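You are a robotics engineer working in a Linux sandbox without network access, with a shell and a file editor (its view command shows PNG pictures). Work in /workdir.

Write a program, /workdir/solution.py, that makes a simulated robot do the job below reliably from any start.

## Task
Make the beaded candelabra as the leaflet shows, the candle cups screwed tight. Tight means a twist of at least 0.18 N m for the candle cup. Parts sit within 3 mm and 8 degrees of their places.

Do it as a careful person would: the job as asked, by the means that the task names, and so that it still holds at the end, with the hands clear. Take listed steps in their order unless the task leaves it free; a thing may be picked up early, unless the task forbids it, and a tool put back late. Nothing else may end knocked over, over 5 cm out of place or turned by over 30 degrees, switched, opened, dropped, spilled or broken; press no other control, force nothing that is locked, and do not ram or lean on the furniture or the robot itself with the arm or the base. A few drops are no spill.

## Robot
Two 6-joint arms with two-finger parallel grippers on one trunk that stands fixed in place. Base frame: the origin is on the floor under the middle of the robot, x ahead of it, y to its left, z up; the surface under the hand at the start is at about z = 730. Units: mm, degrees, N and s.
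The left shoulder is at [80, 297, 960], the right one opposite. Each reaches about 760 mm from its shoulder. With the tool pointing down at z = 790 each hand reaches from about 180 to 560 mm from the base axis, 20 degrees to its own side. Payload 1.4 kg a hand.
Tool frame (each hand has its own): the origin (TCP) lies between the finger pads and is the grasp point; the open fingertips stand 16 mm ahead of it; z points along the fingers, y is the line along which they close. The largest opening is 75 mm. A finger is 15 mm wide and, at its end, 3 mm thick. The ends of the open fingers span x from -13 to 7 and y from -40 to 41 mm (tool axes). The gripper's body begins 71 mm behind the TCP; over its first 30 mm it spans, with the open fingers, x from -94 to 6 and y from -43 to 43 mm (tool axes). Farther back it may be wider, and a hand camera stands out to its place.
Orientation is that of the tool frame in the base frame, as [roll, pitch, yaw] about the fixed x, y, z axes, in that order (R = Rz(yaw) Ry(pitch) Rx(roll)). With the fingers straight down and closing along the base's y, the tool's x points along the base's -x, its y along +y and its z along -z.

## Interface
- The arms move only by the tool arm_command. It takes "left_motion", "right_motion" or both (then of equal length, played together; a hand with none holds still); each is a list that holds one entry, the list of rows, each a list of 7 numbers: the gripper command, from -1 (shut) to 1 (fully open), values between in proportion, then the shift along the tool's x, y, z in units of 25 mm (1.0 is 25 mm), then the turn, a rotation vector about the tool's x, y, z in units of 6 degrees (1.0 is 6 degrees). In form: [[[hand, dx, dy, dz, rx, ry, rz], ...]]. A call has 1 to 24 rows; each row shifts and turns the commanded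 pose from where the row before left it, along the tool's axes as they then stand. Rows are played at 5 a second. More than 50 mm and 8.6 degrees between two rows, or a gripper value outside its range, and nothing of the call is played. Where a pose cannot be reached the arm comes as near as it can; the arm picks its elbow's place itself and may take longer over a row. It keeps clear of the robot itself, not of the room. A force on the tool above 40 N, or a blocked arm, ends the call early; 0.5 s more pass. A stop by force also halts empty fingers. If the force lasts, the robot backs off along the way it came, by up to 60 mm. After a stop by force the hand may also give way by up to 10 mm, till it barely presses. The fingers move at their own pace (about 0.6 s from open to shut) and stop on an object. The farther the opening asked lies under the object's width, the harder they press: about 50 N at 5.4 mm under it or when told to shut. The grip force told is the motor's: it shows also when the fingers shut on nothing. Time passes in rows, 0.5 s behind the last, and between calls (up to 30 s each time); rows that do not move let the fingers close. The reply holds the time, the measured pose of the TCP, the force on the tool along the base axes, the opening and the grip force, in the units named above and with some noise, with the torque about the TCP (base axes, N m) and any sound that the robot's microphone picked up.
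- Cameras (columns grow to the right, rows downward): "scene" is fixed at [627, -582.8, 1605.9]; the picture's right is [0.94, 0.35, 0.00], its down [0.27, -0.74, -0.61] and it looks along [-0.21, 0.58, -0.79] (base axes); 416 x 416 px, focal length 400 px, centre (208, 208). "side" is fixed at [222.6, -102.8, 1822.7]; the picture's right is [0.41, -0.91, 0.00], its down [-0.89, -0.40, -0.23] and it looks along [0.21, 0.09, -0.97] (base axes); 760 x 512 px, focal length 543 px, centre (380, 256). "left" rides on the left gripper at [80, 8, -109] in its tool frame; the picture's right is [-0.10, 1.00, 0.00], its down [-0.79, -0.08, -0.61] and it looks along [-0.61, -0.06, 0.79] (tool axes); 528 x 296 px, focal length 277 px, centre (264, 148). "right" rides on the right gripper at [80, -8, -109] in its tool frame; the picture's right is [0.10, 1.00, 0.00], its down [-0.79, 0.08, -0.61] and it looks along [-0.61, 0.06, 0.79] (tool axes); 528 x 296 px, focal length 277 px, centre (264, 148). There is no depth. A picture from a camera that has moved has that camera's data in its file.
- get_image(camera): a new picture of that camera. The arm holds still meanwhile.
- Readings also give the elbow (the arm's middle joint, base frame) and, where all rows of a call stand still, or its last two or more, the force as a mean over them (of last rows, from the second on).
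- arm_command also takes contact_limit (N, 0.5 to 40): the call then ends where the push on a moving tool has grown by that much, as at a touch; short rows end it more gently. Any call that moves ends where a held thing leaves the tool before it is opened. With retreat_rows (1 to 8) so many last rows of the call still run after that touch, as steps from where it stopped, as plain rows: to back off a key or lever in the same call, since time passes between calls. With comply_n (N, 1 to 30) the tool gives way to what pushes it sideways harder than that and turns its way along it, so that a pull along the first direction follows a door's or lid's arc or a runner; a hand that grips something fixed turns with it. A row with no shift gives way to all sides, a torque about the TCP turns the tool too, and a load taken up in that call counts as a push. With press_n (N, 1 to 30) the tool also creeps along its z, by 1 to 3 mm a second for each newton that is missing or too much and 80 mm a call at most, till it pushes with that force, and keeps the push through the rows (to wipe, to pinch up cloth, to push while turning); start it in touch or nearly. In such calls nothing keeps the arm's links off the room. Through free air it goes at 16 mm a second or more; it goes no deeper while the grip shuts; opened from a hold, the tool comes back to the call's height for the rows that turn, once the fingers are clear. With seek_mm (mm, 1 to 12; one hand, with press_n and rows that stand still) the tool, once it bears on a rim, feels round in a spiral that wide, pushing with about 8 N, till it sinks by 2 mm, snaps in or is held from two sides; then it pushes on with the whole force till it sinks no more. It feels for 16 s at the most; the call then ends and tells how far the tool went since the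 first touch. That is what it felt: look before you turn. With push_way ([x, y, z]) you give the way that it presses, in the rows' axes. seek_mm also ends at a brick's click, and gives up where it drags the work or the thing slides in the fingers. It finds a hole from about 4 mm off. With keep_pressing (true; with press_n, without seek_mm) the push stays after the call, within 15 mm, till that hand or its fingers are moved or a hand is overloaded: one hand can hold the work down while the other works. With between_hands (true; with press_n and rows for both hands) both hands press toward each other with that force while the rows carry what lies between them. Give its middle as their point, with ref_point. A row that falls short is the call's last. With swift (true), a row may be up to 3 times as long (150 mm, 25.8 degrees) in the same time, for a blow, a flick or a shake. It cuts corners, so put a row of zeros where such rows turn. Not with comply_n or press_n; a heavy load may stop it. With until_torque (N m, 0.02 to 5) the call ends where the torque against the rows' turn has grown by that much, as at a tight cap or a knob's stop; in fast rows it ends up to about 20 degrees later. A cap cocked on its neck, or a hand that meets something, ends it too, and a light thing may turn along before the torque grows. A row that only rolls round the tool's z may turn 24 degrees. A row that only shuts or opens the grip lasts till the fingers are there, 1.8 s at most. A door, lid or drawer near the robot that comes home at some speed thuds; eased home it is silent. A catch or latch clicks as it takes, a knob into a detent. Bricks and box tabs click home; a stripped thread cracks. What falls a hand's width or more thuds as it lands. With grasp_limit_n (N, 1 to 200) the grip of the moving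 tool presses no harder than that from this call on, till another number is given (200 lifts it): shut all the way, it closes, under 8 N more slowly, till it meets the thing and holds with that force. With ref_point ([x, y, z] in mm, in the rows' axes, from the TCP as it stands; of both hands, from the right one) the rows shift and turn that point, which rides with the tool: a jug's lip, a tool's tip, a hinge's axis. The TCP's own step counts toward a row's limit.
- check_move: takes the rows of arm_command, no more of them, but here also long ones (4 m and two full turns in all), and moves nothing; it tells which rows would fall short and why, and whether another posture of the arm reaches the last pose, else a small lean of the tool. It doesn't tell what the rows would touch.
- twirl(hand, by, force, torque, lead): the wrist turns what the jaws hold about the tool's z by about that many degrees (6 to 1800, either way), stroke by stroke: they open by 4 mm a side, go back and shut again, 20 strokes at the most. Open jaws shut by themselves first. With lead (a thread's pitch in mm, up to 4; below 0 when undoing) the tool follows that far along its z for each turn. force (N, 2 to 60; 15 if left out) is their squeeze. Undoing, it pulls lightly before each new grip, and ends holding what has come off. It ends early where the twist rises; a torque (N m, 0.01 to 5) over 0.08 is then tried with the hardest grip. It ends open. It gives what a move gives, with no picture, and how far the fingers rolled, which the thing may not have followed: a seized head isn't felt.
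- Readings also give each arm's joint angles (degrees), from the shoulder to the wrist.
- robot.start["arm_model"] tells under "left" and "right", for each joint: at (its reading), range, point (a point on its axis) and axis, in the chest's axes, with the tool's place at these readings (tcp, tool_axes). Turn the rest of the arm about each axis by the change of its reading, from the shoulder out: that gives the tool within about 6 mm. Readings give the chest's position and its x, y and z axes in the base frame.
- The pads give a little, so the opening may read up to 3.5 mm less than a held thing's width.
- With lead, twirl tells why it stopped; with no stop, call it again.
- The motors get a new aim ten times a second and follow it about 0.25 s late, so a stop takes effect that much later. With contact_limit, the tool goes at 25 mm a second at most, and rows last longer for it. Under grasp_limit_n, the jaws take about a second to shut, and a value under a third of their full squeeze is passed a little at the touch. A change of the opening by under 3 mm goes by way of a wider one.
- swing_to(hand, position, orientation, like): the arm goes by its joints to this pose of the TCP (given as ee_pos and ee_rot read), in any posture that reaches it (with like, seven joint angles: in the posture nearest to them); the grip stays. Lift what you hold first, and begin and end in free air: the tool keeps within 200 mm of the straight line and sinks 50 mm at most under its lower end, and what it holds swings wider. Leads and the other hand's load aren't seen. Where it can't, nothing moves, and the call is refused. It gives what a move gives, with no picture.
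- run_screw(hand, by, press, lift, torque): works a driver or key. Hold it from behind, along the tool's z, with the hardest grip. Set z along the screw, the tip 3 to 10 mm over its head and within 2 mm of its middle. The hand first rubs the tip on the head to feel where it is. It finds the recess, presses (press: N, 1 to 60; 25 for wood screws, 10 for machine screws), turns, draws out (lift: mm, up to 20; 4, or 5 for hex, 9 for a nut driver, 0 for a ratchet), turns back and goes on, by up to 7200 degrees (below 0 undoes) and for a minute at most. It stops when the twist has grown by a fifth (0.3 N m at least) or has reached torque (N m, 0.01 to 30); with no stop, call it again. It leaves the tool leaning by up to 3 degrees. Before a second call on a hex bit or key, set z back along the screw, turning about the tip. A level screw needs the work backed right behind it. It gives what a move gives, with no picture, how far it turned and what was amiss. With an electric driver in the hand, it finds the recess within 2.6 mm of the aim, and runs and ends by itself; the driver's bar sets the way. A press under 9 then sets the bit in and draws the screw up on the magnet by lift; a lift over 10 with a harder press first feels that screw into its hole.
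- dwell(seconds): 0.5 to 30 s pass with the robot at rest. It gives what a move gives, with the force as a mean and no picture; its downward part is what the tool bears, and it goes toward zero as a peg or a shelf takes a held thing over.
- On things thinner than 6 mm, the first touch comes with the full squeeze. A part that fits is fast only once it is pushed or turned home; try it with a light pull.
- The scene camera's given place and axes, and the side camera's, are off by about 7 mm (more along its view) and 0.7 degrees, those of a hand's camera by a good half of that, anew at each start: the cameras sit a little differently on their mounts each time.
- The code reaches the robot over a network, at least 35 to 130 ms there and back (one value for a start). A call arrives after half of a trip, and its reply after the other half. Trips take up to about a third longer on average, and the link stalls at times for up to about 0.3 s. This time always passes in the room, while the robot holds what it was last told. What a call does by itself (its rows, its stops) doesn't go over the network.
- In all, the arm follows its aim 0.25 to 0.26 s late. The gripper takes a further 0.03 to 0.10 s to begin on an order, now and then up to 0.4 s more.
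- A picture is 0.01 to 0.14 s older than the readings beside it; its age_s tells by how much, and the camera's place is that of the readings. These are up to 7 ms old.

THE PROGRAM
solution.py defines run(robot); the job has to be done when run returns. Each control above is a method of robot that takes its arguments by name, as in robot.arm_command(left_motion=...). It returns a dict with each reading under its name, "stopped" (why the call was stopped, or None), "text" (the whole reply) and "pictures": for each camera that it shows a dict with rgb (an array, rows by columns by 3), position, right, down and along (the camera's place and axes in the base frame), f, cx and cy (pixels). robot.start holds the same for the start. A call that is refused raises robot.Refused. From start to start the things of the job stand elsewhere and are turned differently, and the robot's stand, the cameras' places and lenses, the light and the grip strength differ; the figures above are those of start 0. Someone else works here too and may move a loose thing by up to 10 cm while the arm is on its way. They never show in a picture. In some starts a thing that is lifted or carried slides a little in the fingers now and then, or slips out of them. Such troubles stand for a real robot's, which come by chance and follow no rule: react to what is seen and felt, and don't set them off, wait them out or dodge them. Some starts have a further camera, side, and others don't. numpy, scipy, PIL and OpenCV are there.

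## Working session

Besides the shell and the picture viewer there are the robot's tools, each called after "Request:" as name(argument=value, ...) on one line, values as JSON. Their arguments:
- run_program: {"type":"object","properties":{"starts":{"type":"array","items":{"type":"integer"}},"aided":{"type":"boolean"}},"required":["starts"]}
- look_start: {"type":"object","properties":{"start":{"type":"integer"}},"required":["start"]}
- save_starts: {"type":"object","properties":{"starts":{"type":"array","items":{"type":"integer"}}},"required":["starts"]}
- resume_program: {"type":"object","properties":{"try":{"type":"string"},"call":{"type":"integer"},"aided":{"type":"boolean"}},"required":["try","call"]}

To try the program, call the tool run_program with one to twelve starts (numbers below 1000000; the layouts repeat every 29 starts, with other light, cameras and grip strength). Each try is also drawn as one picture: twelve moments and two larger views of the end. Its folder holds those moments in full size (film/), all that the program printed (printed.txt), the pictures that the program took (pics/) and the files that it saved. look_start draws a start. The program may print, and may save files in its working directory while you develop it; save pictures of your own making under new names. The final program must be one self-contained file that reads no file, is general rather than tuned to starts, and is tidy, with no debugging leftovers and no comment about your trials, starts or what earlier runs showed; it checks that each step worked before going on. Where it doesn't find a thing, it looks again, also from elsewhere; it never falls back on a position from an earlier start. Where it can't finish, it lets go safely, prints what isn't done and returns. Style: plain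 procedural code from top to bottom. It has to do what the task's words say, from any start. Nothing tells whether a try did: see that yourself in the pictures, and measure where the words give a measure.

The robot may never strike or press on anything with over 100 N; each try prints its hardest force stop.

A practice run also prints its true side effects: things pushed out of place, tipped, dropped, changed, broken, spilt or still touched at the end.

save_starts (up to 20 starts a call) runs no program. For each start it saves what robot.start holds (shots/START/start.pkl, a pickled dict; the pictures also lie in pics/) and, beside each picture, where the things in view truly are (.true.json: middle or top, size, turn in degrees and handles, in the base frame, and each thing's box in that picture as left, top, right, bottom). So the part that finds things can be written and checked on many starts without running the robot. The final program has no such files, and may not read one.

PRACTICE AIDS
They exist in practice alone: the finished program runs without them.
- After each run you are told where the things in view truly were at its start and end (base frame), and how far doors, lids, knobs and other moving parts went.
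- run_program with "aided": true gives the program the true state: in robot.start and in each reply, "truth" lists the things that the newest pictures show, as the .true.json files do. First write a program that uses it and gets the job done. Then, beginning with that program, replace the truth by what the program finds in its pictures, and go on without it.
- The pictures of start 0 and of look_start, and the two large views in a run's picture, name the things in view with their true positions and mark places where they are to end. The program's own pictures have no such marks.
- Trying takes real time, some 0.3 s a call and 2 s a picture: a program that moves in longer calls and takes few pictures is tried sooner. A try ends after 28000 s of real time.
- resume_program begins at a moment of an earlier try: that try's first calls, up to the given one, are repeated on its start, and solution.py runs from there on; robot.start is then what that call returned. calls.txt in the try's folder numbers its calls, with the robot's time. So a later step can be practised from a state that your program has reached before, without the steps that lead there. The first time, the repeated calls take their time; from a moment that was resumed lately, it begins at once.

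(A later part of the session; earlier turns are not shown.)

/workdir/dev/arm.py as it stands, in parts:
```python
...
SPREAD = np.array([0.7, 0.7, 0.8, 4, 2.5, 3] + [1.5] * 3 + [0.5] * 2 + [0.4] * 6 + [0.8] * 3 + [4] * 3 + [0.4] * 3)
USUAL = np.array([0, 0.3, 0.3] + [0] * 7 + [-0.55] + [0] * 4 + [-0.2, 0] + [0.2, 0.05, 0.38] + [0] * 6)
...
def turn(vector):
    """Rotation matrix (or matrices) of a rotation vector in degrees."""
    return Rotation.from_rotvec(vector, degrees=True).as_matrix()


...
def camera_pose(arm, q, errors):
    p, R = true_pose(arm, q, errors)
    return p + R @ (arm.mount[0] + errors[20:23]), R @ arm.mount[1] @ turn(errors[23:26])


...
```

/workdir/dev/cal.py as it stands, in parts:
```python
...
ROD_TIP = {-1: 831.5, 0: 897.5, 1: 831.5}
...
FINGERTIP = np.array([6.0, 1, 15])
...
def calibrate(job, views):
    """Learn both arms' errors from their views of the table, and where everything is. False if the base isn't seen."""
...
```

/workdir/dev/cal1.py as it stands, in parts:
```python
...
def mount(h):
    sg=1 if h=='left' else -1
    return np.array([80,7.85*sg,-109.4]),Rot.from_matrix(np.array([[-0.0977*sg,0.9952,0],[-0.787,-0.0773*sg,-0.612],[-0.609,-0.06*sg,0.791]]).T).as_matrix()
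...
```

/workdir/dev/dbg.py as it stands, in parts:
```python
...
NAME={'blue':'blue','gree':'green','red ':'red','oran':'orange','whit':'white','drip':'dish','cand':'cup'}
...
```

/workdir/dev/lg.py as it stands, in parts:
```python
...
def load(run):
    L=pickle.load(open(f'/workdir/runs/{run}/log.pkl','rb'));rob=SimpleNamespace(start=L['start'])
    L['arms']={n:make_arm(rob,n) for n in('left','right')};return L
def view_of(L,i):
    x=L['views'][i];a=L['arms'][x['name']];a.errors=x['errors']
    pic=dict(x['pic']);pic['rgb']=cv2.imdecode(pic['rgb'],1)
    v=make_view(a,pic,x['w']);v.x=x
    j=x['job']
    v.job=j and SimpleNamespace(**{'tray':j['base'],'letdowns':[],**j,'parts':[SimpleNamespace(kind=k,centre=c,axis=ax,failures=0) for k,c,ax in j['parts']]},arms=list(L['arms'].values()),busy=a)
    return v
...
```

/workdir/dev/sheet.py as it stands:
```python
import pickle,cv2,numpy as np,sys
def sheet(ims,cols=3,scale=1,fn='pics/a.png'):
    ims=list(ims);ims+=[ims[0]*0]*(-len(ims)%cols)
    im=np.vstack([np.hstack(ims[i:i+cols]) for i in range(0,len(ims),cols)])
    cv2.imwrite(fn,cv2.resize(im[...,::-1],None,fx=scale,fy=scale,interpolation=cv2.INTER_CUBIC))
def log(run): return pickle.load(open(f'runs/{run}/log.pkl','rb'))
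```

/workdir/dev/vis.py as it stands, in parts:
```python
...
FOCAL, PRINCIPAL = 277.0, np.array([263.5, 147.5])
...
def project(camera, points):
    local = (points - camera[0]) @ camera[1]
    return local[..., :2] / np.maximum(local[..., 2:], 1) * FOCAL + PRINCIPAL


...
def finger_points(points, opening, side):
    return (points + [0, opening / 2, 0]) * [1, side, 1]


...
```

```bash
cd /workdir; cat dev/sv.py
```

```text
# ---------------------------------------------------------------- looking

# Looks over the table by the left hand (mirrored for the right): swing and reach
# from the shoulder, height, heading and tilt.
SURVEY = [(25, 250, 960, 18, 0), (12, 430, 950, 20, 18), (15, 430, 900, -35, 25), (0, 460, 950, -55, 24),
          (-3, 500, 960, 2, 24), (-25, 490, 960, -5, 22), (-44, 470, 960, -2, 26), (-32, 390, 960, -32, 6),
          (-28, 360, 880, -25, 32), (-12, 320, 880, 14, 20), (-45, 290, 950, -62, 0), (-15, 230, 950, -10, 0),
          (10, 300, 930, -60, 0)]
OUTSKIRTS = [(35, 380, 950, 50, 10), (20, 490, 950, 20, 25), (-15, 520, 960, -45, 35), (-60, 260, 940, -110, 0),
             (-20, 200, 900, -80, 0)]
PARKED = (22, 290, 960, 22, 5)
THREAD = [(2.7, -12), (2.7, -1), (1.7, 0)]


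def station(arm, swing_angle, reach, height, heading, tilt):
    p = about(2, swing_angle * arm.side) @ [reach, 0, height] + arm.shoulder * [1, 1, 0]
    return inverse(arm, p, attitude(heading * arm.side, tilt))


def survey(job, shift):
    """Views of the whole table from both hands; shift varies the places they are taken from."""
    views = []
    for arm in job.arms:
        swing(arm, station(arm, *PARKED))
    for arm in job.arms:
        for stop in SURVEY:
            swing(arm, station(arm, *np.add(stop, [4 * shift, -15 * shift, 5 * shift, 8 * shift, 0])))
            views.append(take_view(arm))
        swing(arm, station(arm, *PARKED))
    return views


def engage(job, arm):
    """Give the table to this arm, and park the other."""
    if job.busy and job.busy is not arm:
        travel(job, job.busy, station(job.busy, *PARKED))
    job.busy = arm


def candelabra_hulls(job, camera, base=None):
    """Hulls of the collars, the rods and all that is on them."""
    hulls, base = [], job.base if base is None else base
    for rod, stack in job.stacks.items():
        height = COLLAR_TOP
        hulls += hulls_of(camera, SHAPES["collar"].solids, rod_point(base, rod, height - SHAPES["collar"].half))
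        for kind in stack:
            middle = ROD_TIP[rod] + CUP_SEAT if kind == "cup" else height + SHAPES[kind].half
            hulls += hulls_of(camera, SHAPES[kind].solids, rod_point(base, rod, middle))
            height = middle + SHAPES[kind].half
        if "dish" not in stack:
            shank = [(ROD_RADIUS, min(height - ROD_TIP[rod], -13)), (ROD_RADIUS, -12)]
            hulls += hulls_of(camera, [shank, THREAD], rod_point(base, rod, ROD_TIP[rod]))
    return hulls


def missing(job):
    """How many parts of each kind are neither on a rod nor known to lie somewhere."""
    have = [part.kind for part in job.parts] + [kind for stack in job.stacks.values() for kind in stack]
    return {kind: count - have.count(kind) for kind, count in NEEDED.items() if count > have.count(kind)}


def stations_for(job, place, stops):
    """Both arms' joint readings for these stops, first those from which a place shows best."""
    def remoteness(stop):
        camera = camera_pose(*stop, stop[0].errors)
        aside = (np.abs(project(camera, place) - [PRINCIPAL[0], 70]) / [PRINCIPAL[0], 90]).max()
        return np.linalg.norm(place - camera[0]) + 300 * max(aside, 0.5) + 60 * (stop[0] is not job.busy)

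    return sorted(((arm, station(arm, *stop)) for arm in job.arms for stop in stops), key=remoteness)


def views_from(job, stations):
    views = []
    for arm, q in sorted(stations, key=lambda stop: (stop[0] is not job.busy, stop[1][0])):
        engage(job, arm)
        travel(job, arm, q, load=24)
        views.append(take_view(arm))
    return views


def search(job, near):
    """Look for the missing parts, first from where a place shows best, then from everywhere else."""
    stations, views = stations_for(job, near, SURVEY), []
    for arm in job.arms:
        arm.grip = 1.0
    for batch in (stations[:3], stations[3:8], stations[8:], stations_for(job, near, OUTSKIRTS)):
        for view in views_from(job, batch):
            for hull in candelabra_hulls(job, view.camera):
                blot(view, project(view.camera, hull))
            views.append(view)
        find_parts(job, views, missing(job), any_lie=True)
        if not missing(job):
            return


def regain_base(job, arm):
    """Look down on the base with this hand, and follow it if it has been moved far."""
    stations = stations_for(job, rod_point(job.base, 0, BASE_TOP), [stop for stop in SURVEY if stop[2] >= 950])
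    views = views_from(job, [stop for stop in stations if stop[0] is arm][:4])
    trial = SimpleNamespace(**{**vars(job), "base": find_base(views)})
    if trial.base is not None and see_base(trial, views) > 0.3 and np.abs(trial.base - job.base).max() > 6:
        job.base = trial.base


def look_closely(job, arm, part):
    """The part as the hand's camera now shows it, near where it was last seen; None if it isn't there."""
    seen = identify(job, [take_view(arm)], part.kind, part.centre)
    if seen is None or seen.score < (0.35 if letdowns(job, part.centre) else 0.5):
        job.letdowns.append(part.centre)
        return None
    guess = np.append(part.centre[:2], seen.centre[2])
    spread = 3 if np.linalg.norm(seen.centre - guess) < 12 else 50
    seen.centre, seen.failures = fuse(seen.sightings, guess, [spread, spread, 2]), part.failures
    return seen


def held_hulls(view, held):
    p, R = view.tool
    return hulls_of(view.camera, SHAPES[held.kind].solids, p + R @ held.centre, R @ held.axis)


def see_held(view, held):
    """Correct where the held part sits in the tool frame, and its axis. Tells how sure the picture is of it."""
    p, R = view.tool
    centre, axis = p + R @ held.centre, R @ held.axis
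    leans = [lean * way for lean in (15, 30, 50) for way in CIRCLE[::6] @ about(2, heading_of(R)).T]
    doubt = 0.15 if held.kind == "white" else 0.05
    tries = [(axis, 3, 0), (axis, 10, doubt / 2)] + [(turn(lean) @ axis, 10, doubt) for lean in leans]
    if held.kind in ROUND:
        hole = hole_axis(view, held.kind, centre)
        tries += [(hole, 10, doubt)] * int(abs(hole @ axis) < 0.95)
    tries = [(match(view, held.kind, centre, other, reach), other, cost) for other, reach, cost in tries]
    tries = [(found[0] - cost, found[1], other, cost) for found, other, cost in tries if found]
    if not tries:
        return 0
    score, place, axis, slid = max(tries, key=lambda trial: trial[0])
    points, ways = (np.concatenate(column) for column in zip(*outline(view.camera, held.kind, place, axis)))
    directions = frame_of((place - view.camera[0]) / np.linalg.norm(place - view.camera[0])).T
    motions = np.concatenate([slides(points, directions), spins(points, place, np.eye(3)[:2])])
    step = fit_edges(view, points, ways, motions, [3, 3, 3, 6, 6] if slid else [3, 3, 1.5, 2, 2])[0]
    held.centre, held.axis = (place + step[:3] @ directions - p) @ R, turn([*step[3:], 0]) @ axis @ R
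    return score


def see_rod(job, view, rod, covers):
    """Where a rod's tip is as this view shows the candelabra, and how sure the picture is of it."""
    tip = rod_point(job.base, rod, ROD_TIP[rod])
    points, ways = silhouette(view.camera, candelabra_hulls(job, view.camera), covers)
    pixels, normals = drawn(view.camera, points, ways)
    shifts = shifts_within(10)
    scores = edge_score(view, pixels[:, None] + shifts, normals, sample(view.free, pixels[:, None] + shifts))
    move = shifted(view, tip, shifts[scores.argmax()]) - tip
    motions = np.concatenate([slides(points), spins(points, tip)])
    step = fit_edges(view, points + move, ways, motions, [1, 1, 1, 0.2, 0.2, 0.4])[0]
    return tip + move + step[:3], scores.max()


def see_base(job, views, covers=()):
    """Follow the base, which forces on the rods can shift and turn, if these views show it a little off."""
    def best_near(base, steps):
        shifts = np.array([(x, y, 0) for x in steps for y in steps])
        scores = np.zeros((len(steps), len(shifts)))
        for view in views:
            points, ways = silhouette(view.camera, candelabra_hulls(job, view.camera, base), covers)
            normals, local = drawn(view.camera, points, ways)[1], off_base(base, points)
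            for row, yaw in zip(scores, steps):
                pixels = project(view.camera, on_base(base + yaw * UP, local)[:, None] + shifts)
                row += edge_score(view, pixels, normals, sample(view.free, pixels)) / len(views)
        yaw, shift = np.unravel_index(scores.argmax(), scores.shape)
        return scores.max(), base + shifts[shift] + steps[yaw] * UP

    score, base = best_near(best_near(job.base, np.linspace(-15, 15, 21))[1], np.linspace(-3, 3, 13))
    if score > max(0.35, 1.1 * best_near(job.base, np.linspace(-1, 1, 5))[0]):
        job.base = base
    return score


def height_seen(job, view, kind, rod):
    """How far above its place a part shows on a rod, or None if it doesn't show there."""
    seat = seat_height(job, kind, rod)
    heights = np.arange(seat, ROD_TIP[rod] + SHAPES[kind].half, 4)
    found = [match(view, kind, rod_point(job.base, rod, height)) for height in heights]
    score, centre = max((trial for trial in found if trial), key=lambda trial: trial[0], default=(0, None))
    return centre[2] - seat if score > 0.35 else None
```

```bash
cd /workdir; cat dev/job.py
```

```text
# ---------------------------------------------------------------- taking and putting down

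def holding(arm, kind):
    return arm.grip == -1 and width(arm) > 1.6 * min(SHAPES[kind].radius, SHAPES[kind].half)


def gripped_well(arm, part):
    """Whether the jaws' opening fits a part that they hold across its middle."""
    spare = width(arm) - 2 * SHAPES[part.kind].radius
    return holding(arm, part.kind) and spare < 3 and (spare > -4 or lean_of(part.kind, part.axis) > 10)


def close_in(arm, part, p, R):
    """Bring the open jaws to their pose round a part, corrected by a last look. Tells whether they got there."""
    if line(arm, p + 4 * UP, R, pace=5, contact_limit=min(15 + 5 * part.failures, 30)):
        return False
    again = sighting(take_view(arm), part.kind, part.centre, part.axis, reach=6)
    if again and again.score > 0.5:
        centre = fuse(part.sightings + [again], part.centre, [4, 4, 2])
        p, part.centre = p + centre - part.centre, centre
    for _ in range(3):
        steer(arm, np.zeros(3), p)
        if np.hypot(*(pose_now(arm)[0] - p)[:2]) < 1.5:
            break
    return np.linalg.norm(pose_now(arm)[0] - p) < 6


def take(job, way):
    """Take a part as planned. Gives it as held, or None after noting what is different."""
    arm, part = way.arm, way.part
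    engage(job, arm)
    job.failed_poses.append(way.pose)
    arm.grip = jaw_gap(part.kind) / 37.5 - 1
    if travel(job, arm, joints_for(arm, *hover_pose(*way.pose))):
        part.failures += 1
        withdraw(arm, 30, 15)
        return None
    seen = look_closely(job, arm, part)
    job.parts = [other for other in job.parts if other is not part] + [seen] * bool(seen)
    if seen is None:
        search(job, part.centre)
        return None
    pose = grasp_pose(seen, way.heading, way.tilt, way.lift)
    if np.linalg.norm(seen.centre - part.centre) > 7 or abs(seen.axis @ part.axis) < 0.95 or pose is None:
        return None
    seen.failures += 1
    if close_in(arm, seen, *pose):
        # Shut lightly first, lest a part that is caught at its edge shoot away.
        shut_jaws(arm, 8)
        if gripped_well(arm, seen):
            shut_jaws(arm)
        if gripped_well(arm, seen):
            p, R = pose_now(arm)
            job.parts.pop()
            job.failed_poses.pop()
            withdraw(arm, 40, 15)
            return SimpleNamespace(kind=part.kind, centre=(seen.centre - p) @ R * [1, 0, 1], axis=seen.axis @ R,
                                   tilt=way.tilt)
    let_go(arm, part.kind, 40, 15)
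    return None


def let_go(arm, kind, up, back):
    open_jaws(arm, jaw_gap(kind))
    withdraw(arm, up, back)


def put_down(job, arm, held):
    """Set the held part down where both arms reach it, upright if that can be done; look for it if it is gone."""
    lost_near = np.append(pose_now(arm)[0][:2], TRAY_TOP)
    for _ in range(3):
        if not holding(arm, held.kind):
            break
        see_held(take_view(arm), held)
        pose = plan_put(job, arm, held)
        if pose is None:
            continue
        if travel(job, arm, joints_for(arm, *hover_pose(*pose)), load=24):
            lost_near = np.append(pose_now(arm)[0][:2], TRAY_TOP)
            withdraw(arm, 30, 15)
            continue
        middle = pose[0] + pose[1] @ held.centre
        lost_near, before = middle, held.axis
        see_held(take_view(arm), held)
        if before @ held.axis < 0.99:
            continue
        line(arm, middle + 8 * UP - pose[1] @ held.centre, pose[1], pace=8)
        sink(arm, 12, 8, pace=2)
        if holding(arm, held.kind):
            p, R = pose_now(arm)
            axis = UP if lean_of(held.kind, R @ held.axis) < 35 else R @ held.axis
            middle = np.append((p + R @ held.centre)[:2], ground(job, middle)[0] + rest_height(held.kind, axis))
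            job.parts.append(SimpleNamespace(kind=held.kind, centre=middle, axis=axis, failures=0))
            return let_go(arm, held.kind, 40, 15)
    if holding(arm, held.kind):
        sink(arm, pose_now(arm)[0][2] - TABLE, 10)
    let_go(arm, held.kind, 40, 15)
    search(job, lost_near)


def rake(job, parts):
    """Draw one of these parts nearer under the shut fingertips, and find it again. False if there is no way to."""
    way = plan_rake(job, parts)
    if way is None:
        return False
    arm, part = way.arm, way.part
    engage(job, arm)
    shut_jaws(arm)
    halt = travel(job, arm, joints_for(arm, *rake_poses(arm, part, *way.style)[0]))
    poses = rake_poses(arm, part if halt else look_closely(job, arm, part) or part, *way.style)
    if not halt and not line(arm, *poses[1], pace=5, contact_limit=15):
        steer(arm, np.zeros(3), poses[1][0])
        for p, R in poses[2:-1]:
            if line(arm, p + np.clip(trailing(arm), -6, 6) * [1, 1, 0], pace=4, contact_limit=25):
                break
    line(arm, np.append(pose_now(arm)[0][:2], poses[-1][0][2]), pace=10)
    resync(arm)
    job.parts = [other for other in job.parts if other is not part]
    search(job, part.centre)
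    return True


# ---------------------------------------------------------------- threading

# A hole feels for a rod's tip along this path (ahead, aside and up from the tip), round one probe after another.
WIGGLE = [(4 * np.sin(k * np.pi / 3) - 1, 1.5 * np.sin(k * np.pi / 4.5), -1 - 0.4 * k) for k in range(13)]
PROBES = [(0, 0), (-1, 0), (-3.5, 0), (2.5, 0), (-1, 1.8), (-5, 0), (-1, -1.8), (4.5, 0)]


def feel_for_tip(arm, kind, foot, tip, probe):
    """Wiggle a part's foot on a rod's tip and push it down. Tells whether the rod went into it."""
    for height in (7, 3):
        steer(arm, foot, tip + probe + height * UP)
    p, R = pose_aimed(arm)
    origin, axes = p - 3 * UP, about(2, heading_of(R))
    follow(arm, [(origin + axes @ step, R) for step in WIGGLE], contact_limit=20)
    off = pose_now(arm)[0] + pose_now(arm)[1] @ foot - tip - probe
    line(arm, origin + (off @ axes[:, 0] - 1) * axes[:, 0] - 13 * UP, pace=3, contact_limit=10)
    off = pose_now(arm)[0] + pose_now(arm)[1] @ foot - tip
    deep_enough = 3.5 < -off[2] < 9.5 if kind == "cup" else -off[2] > 7
    return holding(arm, kind) and deep_enough and np.hypot(*off[:2]) < 6.5


def thread(job, arm, held, rod, heading):
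    """Bring the held part's hole over a rod and onto it. Tells whether it is on; if not, it is lifted off."""
    form, R = SHAPES[held.kind], attitude(heading, held.tilt)
    over = rod_point(job.base, rod, ROD_TIP[rod] + form.half + 12) - R @ held.centre
    entry = joints_for(arm, over + 12 * UP - 25 * ahead_of(R), R)
    if entry is None:
        entry = joints_for(arm, over + 2 * UP, R)
    if entry is None:
        return False
    if travel(job, arm, entry, load=24) or line(arm, over, R, pace=10) or np.linalg.norm(trailing(arm)) > 10:
        if holding(arm, held.kind):
            withdraw(arm, 30, 15)
            regain_base(job, arm)
        return False
    for probe in PROBES:
        if not holding(arm, held.kind):
            return False
        view = take_view(arm)
        if see_held(view, held) < 0.3 or lean_of(held.kind, view.tool[1] @ held.axis) > 8:
            return False
        covers = held_hulls(view, held)
        tip, sure = see_rod(job, view, rod, covers)
        if sure < 0.45 or np.linalg.norm(tip - rod_point(job.base, rod, ROD_TIP[rod])) > 5:
            see_base(job, [view], covers)
            tip, sure = see_rod(job, view, rod, covers)
        if sure < 0.3:
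            regain_base(job, arm)
            return False
        foot = held.centre - form.half * held.axis * np.sign((R @ held.axis)[2])
        if feel_for_tip(arm, held.kind, foot, tip, about(2, heading) @ [*probe, 0]):
            return True
        line(arm, np.append(pose_now(arm)[0][:2], over[2]), pace=6)
        resync(arm)
        steer(arm, foot, tip + 12 * UP)
    return False


def lower(job, arm, held, rod):
    """Take a threaded part down its rod as far as the hand has room, and let it go."""
    p, R = pose_now(arm)
    depths = np.linspace(0, max((p + R @ held.centre)[2] - seat_height(job, held.kind, rod) - 1, 0), 30)
    gaps = clearance([(p - depth * UP, R) for depth in depths], hand_spheres(jaw_gap(held.kind)),
                     obstacles(job, but=rod))
    depth = depths[max(np.cumprod(gaps > min(4, gaps[0] - 1)).sum() - 1, 0)]
    if depth > 1.5:
        sink(arm, depth, 12)
    let_go(arm, held.kind, 5, 35)


# ---------------------------------------------------------------- screwing

# Twists in N m: one that ends a stroke, and one that shows a cup to be tight with room for the reading's error.
FIRM, TIGHT = 0.2, 0.33
CUP_GAP = 40


def stroke_plan(job, arm, rod, tilt, heading):
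    """The run of headings round one at which the hand can hold a cup on its rod, in falling order."""
    heights, offset = seat_height(job, "cup", rod) + np.array([-1, 6]), grip_offset("cup", UP, tilt)
    spheres, boxes, run = hand_spheres(CUP_GAP), obstacles(job, but=rod), []
    for way in (1, -1):
        for count in range(way < 0, 9):
            poses = [rod_pose(job, rod, height, heading + 8 * way * count, tilt, offset) for height in heights]
            if not reachable(arm, poses, STEADY_ELBOW) or clearance(poses, spheres, boxes).min() < 4:
                break
            run.append(heading + 8 * way * count)
    return sorted(run, reverse=True)


def turn_cup(arm, place, heading, tilt, offset, pace=8, **options):
    """Carry the hand round a cup's axis to a heading, ending with the cup's middle at the height of place."""
    p, R = pose_aimed(arm)
    count = int(abs(heading - heading_of(R)) / pace + 0.9) or 1
    headings = np.linspace(heading_of(R), heading, count + 1)[1:]
    heights = np.linspace(p[2] + offset[2], place[2], count + 1)[1:]
    return follow(arm, [(np.append(place[:2], height) - about(2, other) @ offset, attitude(other, tilt))
                        for other, height in zip(headings, heights)], **options)


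def start_thread(job, arm, held, rod):
    """Give a cup that has found its rod a first turn, and let it go."""
    p, R = pose_now(arm)
    place, heading = p + R @ held.centre, heading_of(R)
    offset = (place - p) @ about(2, heading)
    end = min(stroke_plan(job, arm, rod, held.tilt, heading), default=heading)
    turn_cup(arm, place - 3 * UP, end, held.tilt, offset, until_torque=FIRM)
    open_jaws(arm, CUP_GAP)
    turn_cup(arm, place, heading, held.tilt, offset)
    let_go(arm, "cup", 5, 35)


def see_cup(job, arm, rod, place):
    """Where the cup on a rod shows now, or None. The base is followed if it has moved with the cup."""
    view = take_view(arm)
    for reach in (6, 20):
        seen = sighting(view, "cup", place, reach=reach)
        if seen and seen.score > 0.55:
            place = fuse([seen], place, [reach / 2, reach / 2, 1])
            if np.hypot(*(place - rod_point(job.base, rod, 0))[:2]) > 4:
                see_base(job, [view], hulls_of(view.camera, SHAPES["cup"].solids, place))
            return place
    return None


def reach_cup(job, arm, rod, heading, tilt):
    """Bring the open jaws round the cup on a rod. Gives its place, or None."""
    R, offset = attitude(heading, tilt), about(2, heading) @ grip_offset("cup", UP, tilt)
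    place = rod_point(job.base, rod, seat_height(job, "cup", rod) + 3)
    arm.grip = CUP_GAP / 37.5 - 1
    entry = joints_for(arm, place - offset - 35 * ahead_of(R), R)
    if entry is None or travel(job, arm, entry):
        return None
    place = see_cup(job, arm, rod, place)
    return None if place is None or line(arm, place - offset, R, pace=5, contact_limit=15) else place


def tighten(arm, place, tilt, offset):
    """Turn a gripped cup on in small steps. Tells whether it came to resist with the full twist."""
    first = heading_of(pose_aimed(arm)[1])
    for heading in first - np.arange(2, 22, 2):
        follow(arm, [(place - about(2, heading) @ offset, attitude(heading, tilt))] * 3)
        force, moment = (np.array(arm.reply[arm.name + name]) for name in ("_wrist_force", "_moment"))
        if (moment - np.cross(about(2, heading) @ offset / 1000, force))[2] > TIGHT:
            return True
    return False


def screw(job, rod):
    """Turn the cup on a rod, stroke by stroke, until it is tight. Tells whether it is."""
    def room(choice):
        arm, tilt = choice
        run = stroke_plan(job, arm, rod, tilt, bearing(arm, rod_point(job.base, rod, 0)))
        return len(run) + 3 * (arm is job.busy) - abs(tilt - 35) / 12

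    arm, tilt = max(itertools.product(job.arms, TILTS[:-2]), key=room)
    engage(job, arm)
    offset, radial = grip_offset("cup", UP, tilt), bearing(arm, rod_point(job.base, rod, 0))
    place, turned, misses, firm, tight = None, 0, 0, False, False
    while not tight and misses < 6 and turned < 1900:
        run = stroke_plan(job, arm, rod, tilt, radial)
        if len(run) < 4:
            break
        if place is None:
            place = reach_cup(job, arm, rod, run[(len(run) // 2 + 2 * misses) % len(run)], tilt)
        if place is not None:
            turn_cup(arm, place, run[(len(run) - 4) // 2 if firm else 0], tilt, offset)
            place = see_cup(job, arm, rod, place)
        if place is not None:
            steer(arm, attitude(0, tilt).T @ offset, place)
            shut_jaws(arm)
        if place is None or not holding(arm, "cup"):
            withdraw(arm, 25 * (arm.grip == -1), 35)
            regain_base(job, arm)
            place, misses = None, misses + 1
            continue
        heading = heading_of(pose_now(arm)[1])
        if firm:
            tight, firm, misses = tighten(arm, place - UP, tilt, offset), False, misses + 1
        else:
            pace = 8 if turned + run[0] - run[-1] < 1200 else 4
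            firm = "torque" in (turn_cup(arm, place - 2 * UP, run[-1], tilt, offset, pace, until_torque=FIRM) or "")
        turned += max(heading - heading_of(pose_now(arm)[1]), 20)
        open_jaws(arm, CUP_GAP)
    if place is not None:
        turn_cup(arm, place, radial, tilt, offset)
        withdraw(arm, 10, 35)
    return tight


# ---------------------------------------------------------------- the job

def inspect(job, arm, kind, rod):
    """How far above its place a part shows on a rod, from here or else from elsewhere; None if it doesn't."""
    radial = bearing(arm, rod_point(job.base, rod, 0))
    for swerve in (None, 0, 25, -25):
        if swerve is not None:
            R = attitude(radial + swerve, 35)
            pose = rod_point(job.base, rod, seat_height(job, kind, rod) + 25) - 65 * ahead_of(R), R
            if not reachable(arm, [pose]) or clearance([pose], hand_spheres(width(arm)), obstacles(job)) < 8:
                continue
            travel(job, arm, joints_for(arm, *pose))
        view = take_view(arm)
        if kind == "cup" or swerve is not None:
            see_base(job, [view], hulls_of(view.camera, SHAPES[kind].solids,
                                           rod_point(job.base, rod, seat_height(job, kind, rod))))
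        height = height_seen(job, view, kind, rod)
        if height is not None:
            return height
    return None


def push_home(job, way, rod, height):
    """Take hold again of a part that hangs on its rod, and bring it down."""
    arm, kind = way.arm, way.part.kind
    offset = grip_offset(kind, UP, way.tilt)
    p, R = rod_pose(job, rod, seat_height(job, kind, rod) + height, way.onto.heading, way.tilt, offset)
    entry = joints_for(arm, p - 35 * ahead_of(R), R)
    if entry is not None and not (travel(job, arm, entry) or line(arm, p, R, pace=5, contact_limit=15)):
        shut_jaws(arm)
        lower(job, arm, SimpleNamespace(kind=kind, centre=attitude(0, way.tilt).T @ offset), rod)
    else:
        withdraw(arm, 5, 35)


def fit_part(job, kind, rod):
    """Get one part of this kind to its place on a rod. Tells whether it is there."""
    searches, job.failed_poses = 0, []
    for _ in range(16):
        way = plan_take(job, kind, rod)
        if way is None or way.part.failures > 2:
            if rake(job, [part for part in job.parts if part.kind == kind and (way is None or part is way.part)]):
                continue
        if way is None:
            if searches == 2:
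                return False
            searches, job.parts = searches + 1, [part for part in job.parts if part.kind != kind]
            search(job, rod_point(job.base, rod, TRAY_TOP))
            continue
        arm, held = way.arm, take(job, way)
        if held is None:
            continue
        if way.onto is None or not thread(job, arm, held, rod, way.onto.heading):
            job.failed_poses += way.onto.poses[:1] if way.onto else []
            put_down(job, arm, held)
            continue
        (start_thread if kind == "cup" else lower)(job, arm, held, rod)
        height = inspect(job, arm, kind, rod)
        if height is None:
            search(job, rod_point(job.base, rod, TRAY_TOP))
            if kind not in missing(job):
                continue
        if kind == "cup":
            height = inspect(job, job.busy, kind, rod) if screw(job, rod) else np.inf
        elif height is not None and height > 6:
            push_home(job, way, rod, height)
            height = inspect(job, arm, kind, rod)
        if height is None:
            print(f"Not confirmed: no picture shows the {kind} on the {ROD_NAMES[rod]} rod.")
        job.stacks[rod].append(kind)
        return height is None or height < 6
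    return False


def clear_the_way(job):
    """Bring out the parts that the hands couldn't get at later on."""
    for _ in range(8):
        parts = [part for part in job.parts if hemmed_in(job, part)]
        way = plan_shift(job, parts)
        if way is None and not rake(job, parts):
            return
        held = way and take(job, way)
        if held:
            put_down(job, way.arm, held)


def run(robot):
    job = SimpleNamespace(arms=[make_arm(robot, name) for name in ("left", "right")], busy=None,
                          stacks={rod: [] for rod in ROD_TIP}, letdowns=[], failed_poses=[])
    if not any(calibrate(job, survey(job, shift)) for shift in (0, 1, -1)):
        print("Not done: the candelabra's base was not found, so nothing is assembled.")
        return
    clear_the_way(job)
    steps = list(STEPS)
    while steps and fit_part(job, *steps[0]):
        steps.pop(0)
    engage(job, None)
    if steps:
        print("Not done:", ", ".join(f"{kind} on the {ROD_NAMES[rod]} rod" for kind, rod in steps))
    else:
        print("Done: all parts are on their rods, and the three cups are tight.")
```

```bash
cd /workdir; cat dev/w34.py; cat dev/lg.py; cat dev/dbg.py; cat dev/mk.py; cat dev/x5.py; ls runs | tail -80 | tr '\n' ' '
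```

```text
from lg import *
import glob
from multiprocessing import Pool
def one(run):
    L=load(run);o=[]
    for i,x in enumerate(L['views']):
        if not x['who'].startswith(('look_closely<take','close_in')) or not x['truth']: continue
        v=view_of(L,i);aim=v.tool[0]+(15*ahead_of(v.tool[1])-50*UP if x['who'][0]=='l' else -10*UP)
        T=[t for t in x['truth'] if NAME.get(t['name'][:4])];t=min(T,key=lambda t:np.linalg.norm(t['centre']-aim))
        k=NAME[t['name'][:4]];c=np.array(t['centre'],float)
        if np.linalg.norm(c-aim)>25 or t['tilt']>2: continue
        c[2]=ground(v.job,c)[0]+SHAPES[k].half
        if abs(c[2]-t['centre'][2])>1.1: continue
        s=sighting(v,k,c,reach=7)
        if not s or s.score<.7: continue
        los=(c-v.camera[0])/np.linalg.norm(c-v.camera[0]);side=np.cross(UP,los);side/=np.linalg.norm(side);up=np.cross(los,side);d=s.centre-c
        o.append(dict(run=run,i=i,k=k,who=x['who'][0],arm=x['name'],q=v.q,r=np.hypot(*(c-v.arm.shoulder)[:2]),e=np.array([d@los,d@side,d@up]),pixel=s.pixel,c=c,errors=x['errors']))
    return o
R=sum(Pool(2).map(one,[f.split('/')[1] for r in('012','014','015','020') for f in sorted(glob.glob(f'runs/{r}_start*/log.pkl'))]),[])
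pickle.dump(R,open('dev/looks.pkl','wb'))
for arm in('left','right'):
  for who in 'lc':
    for a,b in((0,400),(400,480),(480,560),(560,620),(620,660),(660,800)):
        e=np.array([r['e'] for r in R if r['arm']==arm and r['who']==who and a<r['r']<=b])
        if len(e): print(arm,who,a,b,len(e),'mean',e.mean(0),'sd',e.std(0))
for k in NEEDED:
    for who in 'lc':
        e=np.array([r['e'] for r in R if r['k']==k and r['who']==who])
        if len(e): print(k,who,len(e),e.mean(0),e.std(0))
from off import *
exec(source('arm','mov','vis','cal','plan','sv','job'))
from sheet import sheet
np.set_printoptions(precision=1,suppress=True,linewidth=220,sign=' ')
def load(run):
    L=pickle.load(open(f'/workdir/runs/{run}/log.pkl','rb'));rob=SimpleNamespace(start=L['start'])
    L['arms']={n:make_arm(rob,n) for n in('left','right')};return L
def view_of(L,i):
    x=L['views'][i];a=L['arms'][x['name']];a.errors=x['errors']
    pic=dict(x['pic']);pic['rgb']=cv2.imdecode(pic['rgb'],1)
    v=make_view(a,pic,x['w']);v.x=x
    j=x['job']
    v.job=j and SimpleNamespace(**{'tray':j['base'],'letdowns':[],**j,'parts':[SimpleNamespace(kind=k,centre=c,axis=ax,failures=0) for k,c,ax in j['parts']]},arms=list(L['arms'].values()),busy=a)
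    return v
def dots(v,im,P,col,k,org=(0,0),r=1.0):
    for u in (project(v.camera,P)+.5-org)*k-.5:
        if (abs(u)<3000).all(): cv2.circle(im,(int(round(u[0]*8)),int(round(u[1]*8))),int(8*r),col,-1,cv2.LINE_AA,3)
def crop(v,c,w,h,k):
    u=project(v.camera,c);x0=int(np.clip(u[0]-w/2,0,528-w));y0=int(np.clip(u[1]-h/2,0,296-h))
    return cv2.resize(v.rgb[y0:y0+h,x0:x0+w],None,fx=k,fy=k,interpolation=cv2.INTER_CUBIC),np.array([x0,y0])


# ======== development logging
import pickle,sys,time,traceback,copy
np.set_printoptions(precision=1,suppress=True,linewidth=220,sign=' ')
LOG=[];CALLS=[];FILE=open('out.txt','w');STATE=SimpleNamespace(t=0,job=None,n=0,truth=None)
NAME={'blue':'blue','gree':'green','red ':'red','oran':'orange','whit':'white','drip':'dish','cand':'cup'}
def say(*a): print(f'{STATE.t:6.1f} #{STATE.n}',*a,file=FILE,flush=True)
class Spy:
    def __init__(s,robot): s.robot=robot;s.start=robot.start;s.Refused=robot.Refused
    def arm_command(s,**k):
        r=s.robot.arm_command(**k);STATE.t=r['time'];STATE.n+=1
        extra=[l for l in r['text'].split('\n') if not l.startswith(('left','right','time','chest','stopped'))]
        if extra: say('TEXT',extra)
        return r
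    def get_image(s,**k):
        r=s.robot.get_image(**k);STATE.n+=1;STATE.truth=r.get('truth');STATE.pic=r['pictures'][k['camera']];return r
def true_of(kind,c):
    T=[x for x in STATE.truth or [] if NAME.get(x['name'][:4])==kind]
    x=min(T,key=lambda x:np.linalg.norm(x['centre']-c),default=None)
    return '' if x is None or np.linalg.norm(x['centre']-c)>40 else f"err {c-x['centre']} tilt {x['tilt']}"
def snap(job):
    if job is None or not hasattr(job,'parts'): return None
    return dict(base=job.base,tray=job.tray,leaflet=job.leaflet,stacks=copy.deepcopy(job.stacks),parts=[(p.kind,p.centre.copy(),p.axis.copy()) for p in job.parts])
def wrap(name,after):
    f=globals()[name]
    def g(*a,**k):
        r=f(*a,**k);after(r,*a,**k);return r
    globals()[name]=g
def caller(): 
    f=sys._getframe(1);o=[]
    while f: 
        if f.f_code.co_name not in('g','<lambda>','a_play','a_view','line','swing','follow','<genexpr>','<listcomp>'): o.append(f.f_code.co_name)
        f=f.f_back
    return '<'.join(o[:2])
def a_play(r,arm,poses,**k):
    n=arm.name;CALLS.append(dict(who=caller(),name=n,aim=inverse(arm,*arm.aim),goal=inverse(arm,*poses[-1]) if poses else None,q=joints_now(arm),F=arm.reply[n+'_wrist_force'],M=arm.reply[n+'_moment'],w=width(arm),g=arm.reply[n+'_grip_force'],t=STATE.t,stop=r,k=k))
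    if r: say('  stop',caller(),r[:95],'p',pose_now(arm)[0],'F',arm.reply[n+'_wrist_force'],'w',width(arm))
def a_view(v,arm):
    LOG.append(dict(who=caller(),name=arm.name,pic={k:(cv2.imencode('.png',x)[1] if k=='rgb' else x) for k,x in STATE.pic.items()},w=v.opening,errors=arm.errors,truth=STATE.truth,job=snap(STATE.job),t=STATE.t));v.index=len(LOG)-1
def a_cal(r,job,views):
    STATE.job=job;say('calibrated',r,snap(job) and (job.base,job.leaflet,missing(job),[(p.kind,round(float(p.score),2)) for p in job.parts[-3:]]));[say('  ',a.errors) for a in job.arms]
def a_plan(w,job,kind,*rod):
    say('PLAN',w.part.kind if w else (kind if rod else len(kind)),rod,w and f'{w.arm.name} {w.part.centre} h{w.heading:.0f} t{w.tilt} lift {w.lift} cost {w.cost:.1f} onto {w.onto and round(w.onto.heading)}')
def a_look(r,job,arm,part): say(f' look v{len(LOG)-1}',r and f'{r.score:.2f} moved {r.centre-part.centre} axis {r.axis} {true_of(r.kind,r.centre)}')
def a_close(r,arm,part,p,R): say(f' close v{len(LOG)-1} {r}',(pose_now(arm)[0]-p)@about(2,heading_of(R)),true_of(part.kind,part.centre),f'elbow {joints_now(arm)[2]:.0f}')
def a_take(r,job,way): say(' take',r and f'{r.centre} w {width(way.arm)}',[(c['w'],c['g']) for c in CALLS[-4:] if c['who'].startswith('shut')])
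def a_held(r,view,held):
    p,R=view.tool;say(f' held v{view.index} {r:.2f}',held.centre,'lean',np.degrees((R@held.axis)[:2]),true_of(held.kind,p+R@held.centre))
def a_rod(r,job,view,rod,covers):
    d=r[0]-rod_point(job.base,rod,ROD_TIP[rod]);say(f' rod {r[1]:.2f}',d,'hl',d@about(2,heading_of(view.tool[1])));STATE.tip=r[0]
def a_feel(r,arm,kind,foot,tip,probe):
    p,R=pose_now(arm);say(f' FEEL {kind} {bool(r)}',(p+R@foot-tip)@about(2,heading_of(R)),'F',arm.reply[arm.name+'_wrist_force'])
def a_turn(r,arm,place,heading,tilt,offset,pace=8,**k):
    if k: p,R=pose_now(arm);say(f' stroke t{tilt} to {heading:.0f} at {heading_of(R):.0f}',p+about(2,heading_of(R))@offset-place,'F',arm.reply[arm.name+'_wrist_force'],'M',arm.reply[arm.name+'_moment'],width(arm))
def a_seen(r,job,view,kind,rod): say(f' seen v{view.index} {(match(view,kind,rod_point(job.base,rod,seat_height(job,kind,rod)+(r or 0))) or [0])[0]:.2f}',r and round(r,1),true_of(kind,rod_point(job.base,rod,seat_height(job,kind,rod))))
for n,f in dict(play=a_play,take_view=a_view,calibrate=a_cal,plan_direct=a_plan,plan_shift=a_plan,look_closely=a_look,take=a_take,close_in=a_close,see_held=a_held,see_rod=a_rod,feel_for_tip=a_feel,see_base=lambda r,job,views,covers=():say(f" base v{views[0].index} x{len(views)} {r:.2f}",job.base,job.base-job.tray),turn_cup=a_turn,height_seen=a_seen,
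    search=lambda r,job,near:say('SEARCHED',near,missing(job),[(p.kind,p.centre,p.axis,round(float(getattr(p,'score',0)),2)) for p in job.parts[-1:]]),
    plan_put=lambda r,job,arm,held:say('PUT',r and (r[0],round(heading_of(r[1])),r[1]@held.axis)),
    see_cup=lambda r,job,arm,rod,place:say(f' cup v{len(LOG)-1}',None if r is None else (r-rod_point(job.base,rod,seat_height(job,'cup',rod)),(r-place)@about(2,heading_of(arm.aim[1])))),
    tighten=lambda r,arm,*a:say('TIGHTEN',r,[c['M'][2] for c in CALLS[-10:] if c['who'].startswith('tighten')]),
    plan_rake=lambda w,job,parts:say('RAKE',w and (w.arm.name,w.part.kind,w.part.centre,w.part.axis,w.style,round(w.cost,1),true_of(w.part.kind,w.part.centre))),
    regain_base=lambda r,job,arm:say('REGAIN',job.base,job.base-job.tray),
    screw=lambda r,*a:say('SCREWED',r),fit_part=lambda r,job,kind,rod:say('== FIT',kind,rod,r,f'cpu {time.process_time():.0f}')).items(): wrap(n,f)
real_run=run
def run(robot):
    try: experiment(Spy(robot))
    except Exception: say(traceback.format_exc());print(traceback.format_exc()[-300:])
    finally: pickle.dump(dict(views=LOG,calls=CALLS,start={k:v for k,v in robot.start.items() if k!='truth'}),open('log.pkl','wb'));print('end',STATE.t,STATE.job and STATE.job.stacks)
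def experiment(robot): real_run(robot)

# usage: mk.py experiment.py  -> solution.py with logging; which(robot) gives the saved start nearest to this one
import sys,os;sys.path.insert(0,'/workdir/dev');import common
from off import source
K={s:[*common.load(s)[0]['left_ee_pos'],*common.load(s)[0]['right_ee_pos']] for s in range(40)}
extra=''.join(source(n) for n in sys.argv[1:])
if extra: extra+=f'\nKEYS={K}\ndef which(robot): return min(KEYS,key=lambda s:np.linalg.norm(np.array(KEYS[s])-[*robot.start["left_ee_pos"],*robot.start["right_ee_pos"]]))\n'
s=source('arm','mov','vis','cal','plan','sv','job')+extra
compile(s,'solution.py','exec');open('/workdir/solution.py','w').write(s);print(s.count('\n'),'lines')
if extra:
    import pickle,glob,numpy as np
    C={}
    for f in glob.glob('/workdir/runs/*/cal.pkl'):
        E,base,P,leaf=pickle.load(open(f,'rb'));r=lambda x:np.round(x,2).tolist()
        C[int(f.split('start')[1].split('/')[0])]=(r(E),r(base),[(k,r(c)) for k,c in P],r(leaf))
    open('/workdir/solution.py','a').write(f'''CACHE={C}
def cached(robot):
    E,base,P,leaf=CACHE[which(robot)]
    job=SimpleNamespace(arms=[make_arm(robot,n) for n in("left","right")],busy=None,letdowns=[],failed_poses=[],held=None,stacks={{r:[] for r in ROD_TIP}},base=np.array(base),tray=np.array(base),leaflet=np.array(leaf),
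        parts=[SimpleNamespace(kind=k,centre=np.array(c),axis=UP,failures=0) for k,c in P])
    for a,e in zip(job.arms,E): a.errors=np.array(e);swing(a,station(a,*PARKED))
    STATE.job=job;return job
''')

def experiment(robot):
    job = SimpleNamespace(arms=[make_arm(robot, name) for name in ("left", "right")], busy=None,
                          stacks={rod: [] for rod in ROD_TIP}, letdowns=[], failed_poses=[])
    calibrate(job, survey(job, 0))
    def far(p): return min(np.hypot(*(p.centre-a.shoulder)[:2]) for a in job.arms)
    force=int(round(robot.start['left_ee_pos'][0]*10))%3!=0
    raked=set()
    for n in range(9):
        parts=[p for p in job.parts if far(p)>640 or lean_of(p.kind,p.axis)>10 or (far(p)>590 and p.kind in raked and not hasattr(p,'old'))]
        if n==0:
            for p in job.parts: p.old=True
        if not parts or STATE.t>230: break
        p=max(parts,key=far);way=plan_shift(job,[p]);say('NEXT',p.kind,p.centre,p.axis,round(far(p)))
        if (way is None or force and p.kind not in raked and p.kind!='cup' and far(p)>660) and rake(job,[p]):
            raked.add(p.kind);say('RAKED',[(c['who'][:5],np.array(c['F'])) for c in CALLS[-14:] if c['who'].startswith('rake')][2:],true_of(p.kind,job.parts[-1].centre));continue
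        if way is None: job.parts=[o for o in job.parts if o is not p];continue
        held=take(job,way)
        if held: put_down(job,way.arm,held)
    b=job.base;job.base=b+[40,-70,25];engage(job,job.arms[1]);regain_base(job,job.arms[1]);say('OFF',job.base-b)
009_start15 009_start16 009_start18 009_start21 009_start27 009_start3 009_start31 009_start36 009_start5 009_start6 010_start1 010_start21 011_start1 011_start11 011_start15 011_start16 011_start18 011_start21 011_start27 011_start3 011_start31 011_start36 011_start5 011_start6 012_start0 012_start17 012_start5 013_start1 013_start11 013_start15 013_start16 013_start18 013_start21 013_start27 013_start3 013_start31 013_start36 013_start5 013_start6 014_start40 014_start41 014_start42 014_start43 014_start44 014_start45 014_start46 014_start47 014_start48 014_start49 014_start50 014_start55 015_start29 015_start30 015_start34 015_start35 015_start36 015_start38 015_start43 015_start44 015_start50 015_start51 015_start53 015_start55 016_start55 017_start55 018_start35 018_start55 019_start3 020_start16 020_start29 020_start3 020_start32 020_start34 020_start35 020_start40 020_start45 020_start50 020_start51 020_start55 020_start6 
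```

```bash
cd /workdir; cat dev/off.py; cat > dev/w35.py <<'EOF'
# cache the marks of the last calibration fit of each logged run
from lg import *
import glob
from multiprocessing import Pool
real=adjust
def one(run):
    global adjust
    L=load(run);keep={}
    idx=[i for i,x in enumerate(L['views']) if x['who'].startswith('survey')][:26]
    views=[view_of(L,i) for i in idx]
    job=SimpleNamespace(arms=list(L['arms'].values()),busy=None,stacks={r:[] for r in ROD_TIP},letdowns=[],failed_poses=[])
    def spy(arms,marks,base=None):
        keep['marks']=[SimpleNamespace(kind=m.kind,rod=m.rod,slack=m.slack,centre=m.centre.copy(),sightings=[(s.view.arm.name,s.view.q,s.pixel) for s in m.sightings]) for m in marks];keep['base']=base
        return real(arms,marks,base)
    adjust=spy
    if not calibrate(job,views): return run,None
    for a in job.arms: a.robot=None;a.reply=None
    keep['arms']=job.arms;keep['truth']=[L['views'][i]['truth'] for i in idx]
    return run,keep
R=dict(Pool(2).map(one,[f.split('/')[1] for r in('012','014','015','020') for f in sorted(glob.glob(f'runs/{r}_start*/log.pkl'))],1))
pickle.dump(R,open('dev/marks.pkl','wb'));print({k:v and len(v['marks']) for k,v in R.items()})
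EOF
time OMP_NUM_THREADS=1 python3 dev/w35.py
```

```text
import sys;sys.path.insert(0,'dev')
import pickle,time,os,common
def source(*names): return ''.join(open(f'/workdir/dev/{n}.py').read() for n in names)
NAME={'blue':'blue','gree':'green','red ':'red','oran':'orange','whit':'white','drip':'dish','cand':'cup'}
S009=(1,3,5,6,11,15,16,18,21,27,31,36)
def load9(s,G):
    from types import SimpleNamespace
    import numpy as np
    L=pickle.load(open(f'/workdir/runs/009_start{s}/log.pkl','rb'));rob=SimpleNamespace(start=L[-1]['start'])
    A={n:G['make_arm'](rob,n) for n in('left','right')}
    V=[G['make_view'](A[x['name']],x['pic'],75) for x in L[:-1]]
    T=[(NAME[x['name'][:4]],np.array(x['centre']),x['tilt']) for x in common.load(s)[1]]
    return list(A.values()),V,T
def draw(G,view,items,im=None):
    import cv2,numpy as np
    im=view.rgb.copy() if im is None else im;k=im.shape[1]/528
    for kind,c,*ax in items:
        if (c-view.camera[0])@view.camera[1][:,2]<60: continue
        for (P,W),col in zip(G['outline'](view.camera,kind,c,*ax),((255,0,255),(0,255,255))):
            for u in (G['project'](view.camera,P)+.5)*k-.5:
                if (abs(u)<3000).all(): cv2.circle(im,(int(round(u[0]*8)),int(round(u[1]*8))),int(3*k),col,-1,cv2.LINE_AA,3)
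    return imTraceback (most recent call last):
  File "/workdir/dev/w35.py", line 21, in <module>
    pickle.dump(R,open('dev/marks.pkl','wb'));print({k:v and len(v['marks']) for k,v in R.items()})
                                                                 ~^^^^^^^^^
KeyError: 'marks'

real	2m21.782s
user	4m33.216s
sys	0m0.958s
```

```bash
cd /workdir; sed -i 's/^    adjust=spy/    import lg;lg.adjust=spy/; /global adjust/d' dev/w35.py; time OMP_NUM_THREADS=1 python3 dev/w35.py
```

```text
{'012_start0': 21, '012_start17': 21, '012_start5': 20, '014_start40': 21, '014_start41': 21, '014_start42': 21, '014_start43': 21, '014_start44': 21, '014_start45': 21, '014_start46': 21, '014_start47': 20, '014_start48': 21, '014_start49': 21, '014_start50': 21, '014_start55': 21, '015_start29': 21, '015_start30': 21, '015_start34': 19, '015_start35': 21, '015_start36': 21, '015_start38': 21, '015_start43': 21, '015_start44': 21, '015_start50': 21, '015_start51': 21, '015_start53': 21, '015_start55': 21, '020_start16': 21, '020_start29': 21, '020_start3': 21, '020_start32': 21, '020_start34': 19, '020_start35': 21, '020_start40': 21, '020_start45': 21, '020_start50': 21, '020_start51': 21, '020_start55': 21, '020_start6': 21}
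real	2m20.396s
user	4m30.906s
sys	0m0.785s
```

```bash
cd /workdir; cat > dev/w36.py <<'EOF'
# fit the arm errors on the true places: survey sightings and close looks together
from lg import *
import lg
from multiprocessing import Pool
M=pickle.load(open('dev/marks.pkl','rb'));K=pickle.load(open('dev/looks.pkl','rb'))
def data(run,name):
    m=M[run];T=[t for tt in m['truth'] if tt for t in tt if NAME.get(t['name'][:4])];rows=[]
    for k in m['marks']:
        if k.rod is not None: continue
        c=[np.array(t['centre'],float) for t in T if NAME[t['name'][:4]]==k.kind and t['tilt']<2]
        if not c: continue
        c=min(c,key=lambda c:np.linalg.norm(c-k.centre))
        if np.linalg.norm(c-k.centre)>10 or k.slack>1: continue
        c[2]=k.centre[2]
        rows+=[(q,px,c,0) for n,q,px in k.sightings if n==name]
    rows+=[(r['q'],r['pixel'],r['c'],1) for r in K if r['run']==run and r['arm']==name]
    return [np.array(x) for x in zip(*rows)]
def one(a):
    run,i=a;arm=M[run]['arms'][i];q,px,c,close=data(run,arm.name)
    tips=np.array([finger_points(FINGERTIP,75,s) for s in(1,-1)])
    def res(x):
        e=USUAL+x*SPREAD;p,R=camera_pose(arm,q,e);l=np.einsum('ni,nij->nj',c-p,R)
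        r=(l[:,:2]/l[:,2:]*FOCAL+PRINCIPAL-px)*np.where(close,.7,1)[:,None]
        t=2*(project((arm.mount[0]+e[20:23],arm.mount[1]@turn(e[23:26])),tips)-arm.tips)
        r=np.r_[r.ravel(),t.ravel()];return np.r_[r/(1+r**2/2)**.3,x/2]
    x=least_squares(res,(arm.errors-USUAL)/SPREAD).x;e=USUAL+x*SPREAD
    p,R=camera_pose(arm,q,e);l=np.einsum('ni,nij->nj',c-p,R);r=(l[:,:2]/l[:,2:]*FOCAL+PRINCIPAL-px)*l[:,2:]/FOCAL
    return dict(run=run,arm=arm.name,e=e,e0=arm.errors,n=close.sum(),rs=np.median(np.abs(r[close==0]),0),rc=r[close==1],q=q[close==1])
if __name__=='__main__':
    R=Pool(2).map(one,[(r,i) for r in M if not r.startswith('012') for i in(0,1)])
    pickle.dump(R,open('dev/fit36.pkl','wb'))
    np.set_printoptions(precision=2)
    print('usual',USUAL);print('spread',SPREAD)
    for n in('left','right'):
        E=np.array([r['e'] for r in R if r['arm']==n and r['n']>6]);E0=np.array([r['e0'] for r in R if r['arm']==n and r['n']>6])
        print(n,len(E));print(' true mean',E.mean(0));print(' true sd  ',E.std(0));print(' cal mean ',E0.mean(0));print(' cal sd   ',E0.std(0));print(' diff sd  ',(E-E0).std(0))
        rc=np.concatenate([r['rc'] for r in R if r['arm']==n]);print(' close res',rc.mean(0),rc.std(0),'survey',np.mean([r['rs'] for r in R if r['arm']==n],0))
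EOF
time OMP_NUM_THREADS=1 python3 dev/w36.py
```

```text
usual [ 0.    0.3   0.3   0.    0.    0.    0.    0.    0.    0.   -0.55  0.    0.    0.    0.   -0.2   0.    0.2   0.05  0.38  0.    0.    0.    0.    0.    0.  ]
spread [ 0.7  0.7  0.8  4.   2.5  3.   1.5  1.5  1.5  0.5  0.5  0.4  0.4  0.4  0.4  0.4  0.4  0.8  0.8  0.8  4.   4.   4.   0.4  0.4  0.4]
left 21
 true mean [ 0.07  0.08  0.39 -0.29 -0.42  0.25 -0.35 -0.34 -0.25  0.09 -0.83  0.1  -0.06 -0.03 -0.09 -0.47 -0.04  0.54  0.06  0.27 -1.45 -0.09  0.27 -0.15  0.1  -0.1 ]
 true sd   [ 0.34  0.49  0.48  2.41  1.07  2.46  0.87  0.76  0.7   0.17  0.31  0.13  0.2   0.16  0.17  0.16  0.09  0.38  0.17  0.28  3.74  2.78  4.12  0.28  0.21  0.27]
 cal mean  [-0.07  0.37  0.24 -0.43 -0.36  0.06  0.06 -0.33 -0.13  0.16 -0.58  0.04  0.04  0.07 -0.02 -0.37 -0.01  0.48  0.17  0.26 -1.47 -0.15  0.11 -0.11  0.11 -0.05]
 cal sd    [ 0.34  0.23  0.27  2.37  1.06  2.43  0.19  0.4   0.47  0.14  0.22  0.08  0.07  0.07  0.06  0.12  0.08  0.13  0.17  0.16  3.63  2.79  4.02  0.24  0.21  0.22]
 diff sd   [ 0.22  0.39  0.36  0.3   0.06  0.14  0.78  0.69  0.66  0.1   0.19  0.1   0.22  0.12  0.14  0.09  0.07  0.31  0.24  0.22  0.19  0.11  0.18  0.07  0.04  0.07]
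 close res [ 0.23  0.01] [ 0.77  0.4 ] survey [ 0.52  0.42]
right 15
 true mean [ 0.01  0.1   0.41  0.65  0.35  0.26 -0.17  0.19 -0.31 -0.07 -0.86  0.07 -0.1  -0.1  -0.15 -0.67 -0.03  0.47  0.12  0.36  0.1  -1.08 -0.16 -0.18 -0.11  0.02]
 true sd   [ 0.31  0.3   0.44  2.84  1.32  2.21  0.74  0.79  0.7   0.13  0.19  0.11  0.17  0.13  0.1   0.2   0.09  0.33  0.23  0.3   2.66  2.02  2.99  0.15  0.24  0.18]
 cal mean  [ 0.13  0.31  0.26  0.51  0.31  0.37  0.01  0.3  -0.44 -0.16 -0.62 -0.01  0.06  0.05 -0.11 -0.52 -0.03  0.5   0.12  0.33 -0.03 -1.   -0.35 -0.09 -0.13 -0.01]
 cal sd    [ 0.29  0.15  0.21  2.96  1.32  2.24  0.15  0.37  0.57  0.16  0.14  0.09  0.05  0.07  0.07  0.13  0.06  0.12  0.19  0.18  2.6   2.06  2.98  0.15  0.22  0.17]
 diff sd   [ 0.13  0.27  0.36  0.31  0.05  0.13  0.68  0.66  0.51  0.1   0.13  0.08  0.17  0.11  0.1   0.16  0.07  0.3   0.28  0.18  0.16  0.12  0.11  0.07  0.05  0.05]
 close res [-0.23  0.05] [ 0.74  0.5 ] survey [ 0.51  0.45]
real	0m4.707s
user	0m8.644s
sys	0m0.084s
```

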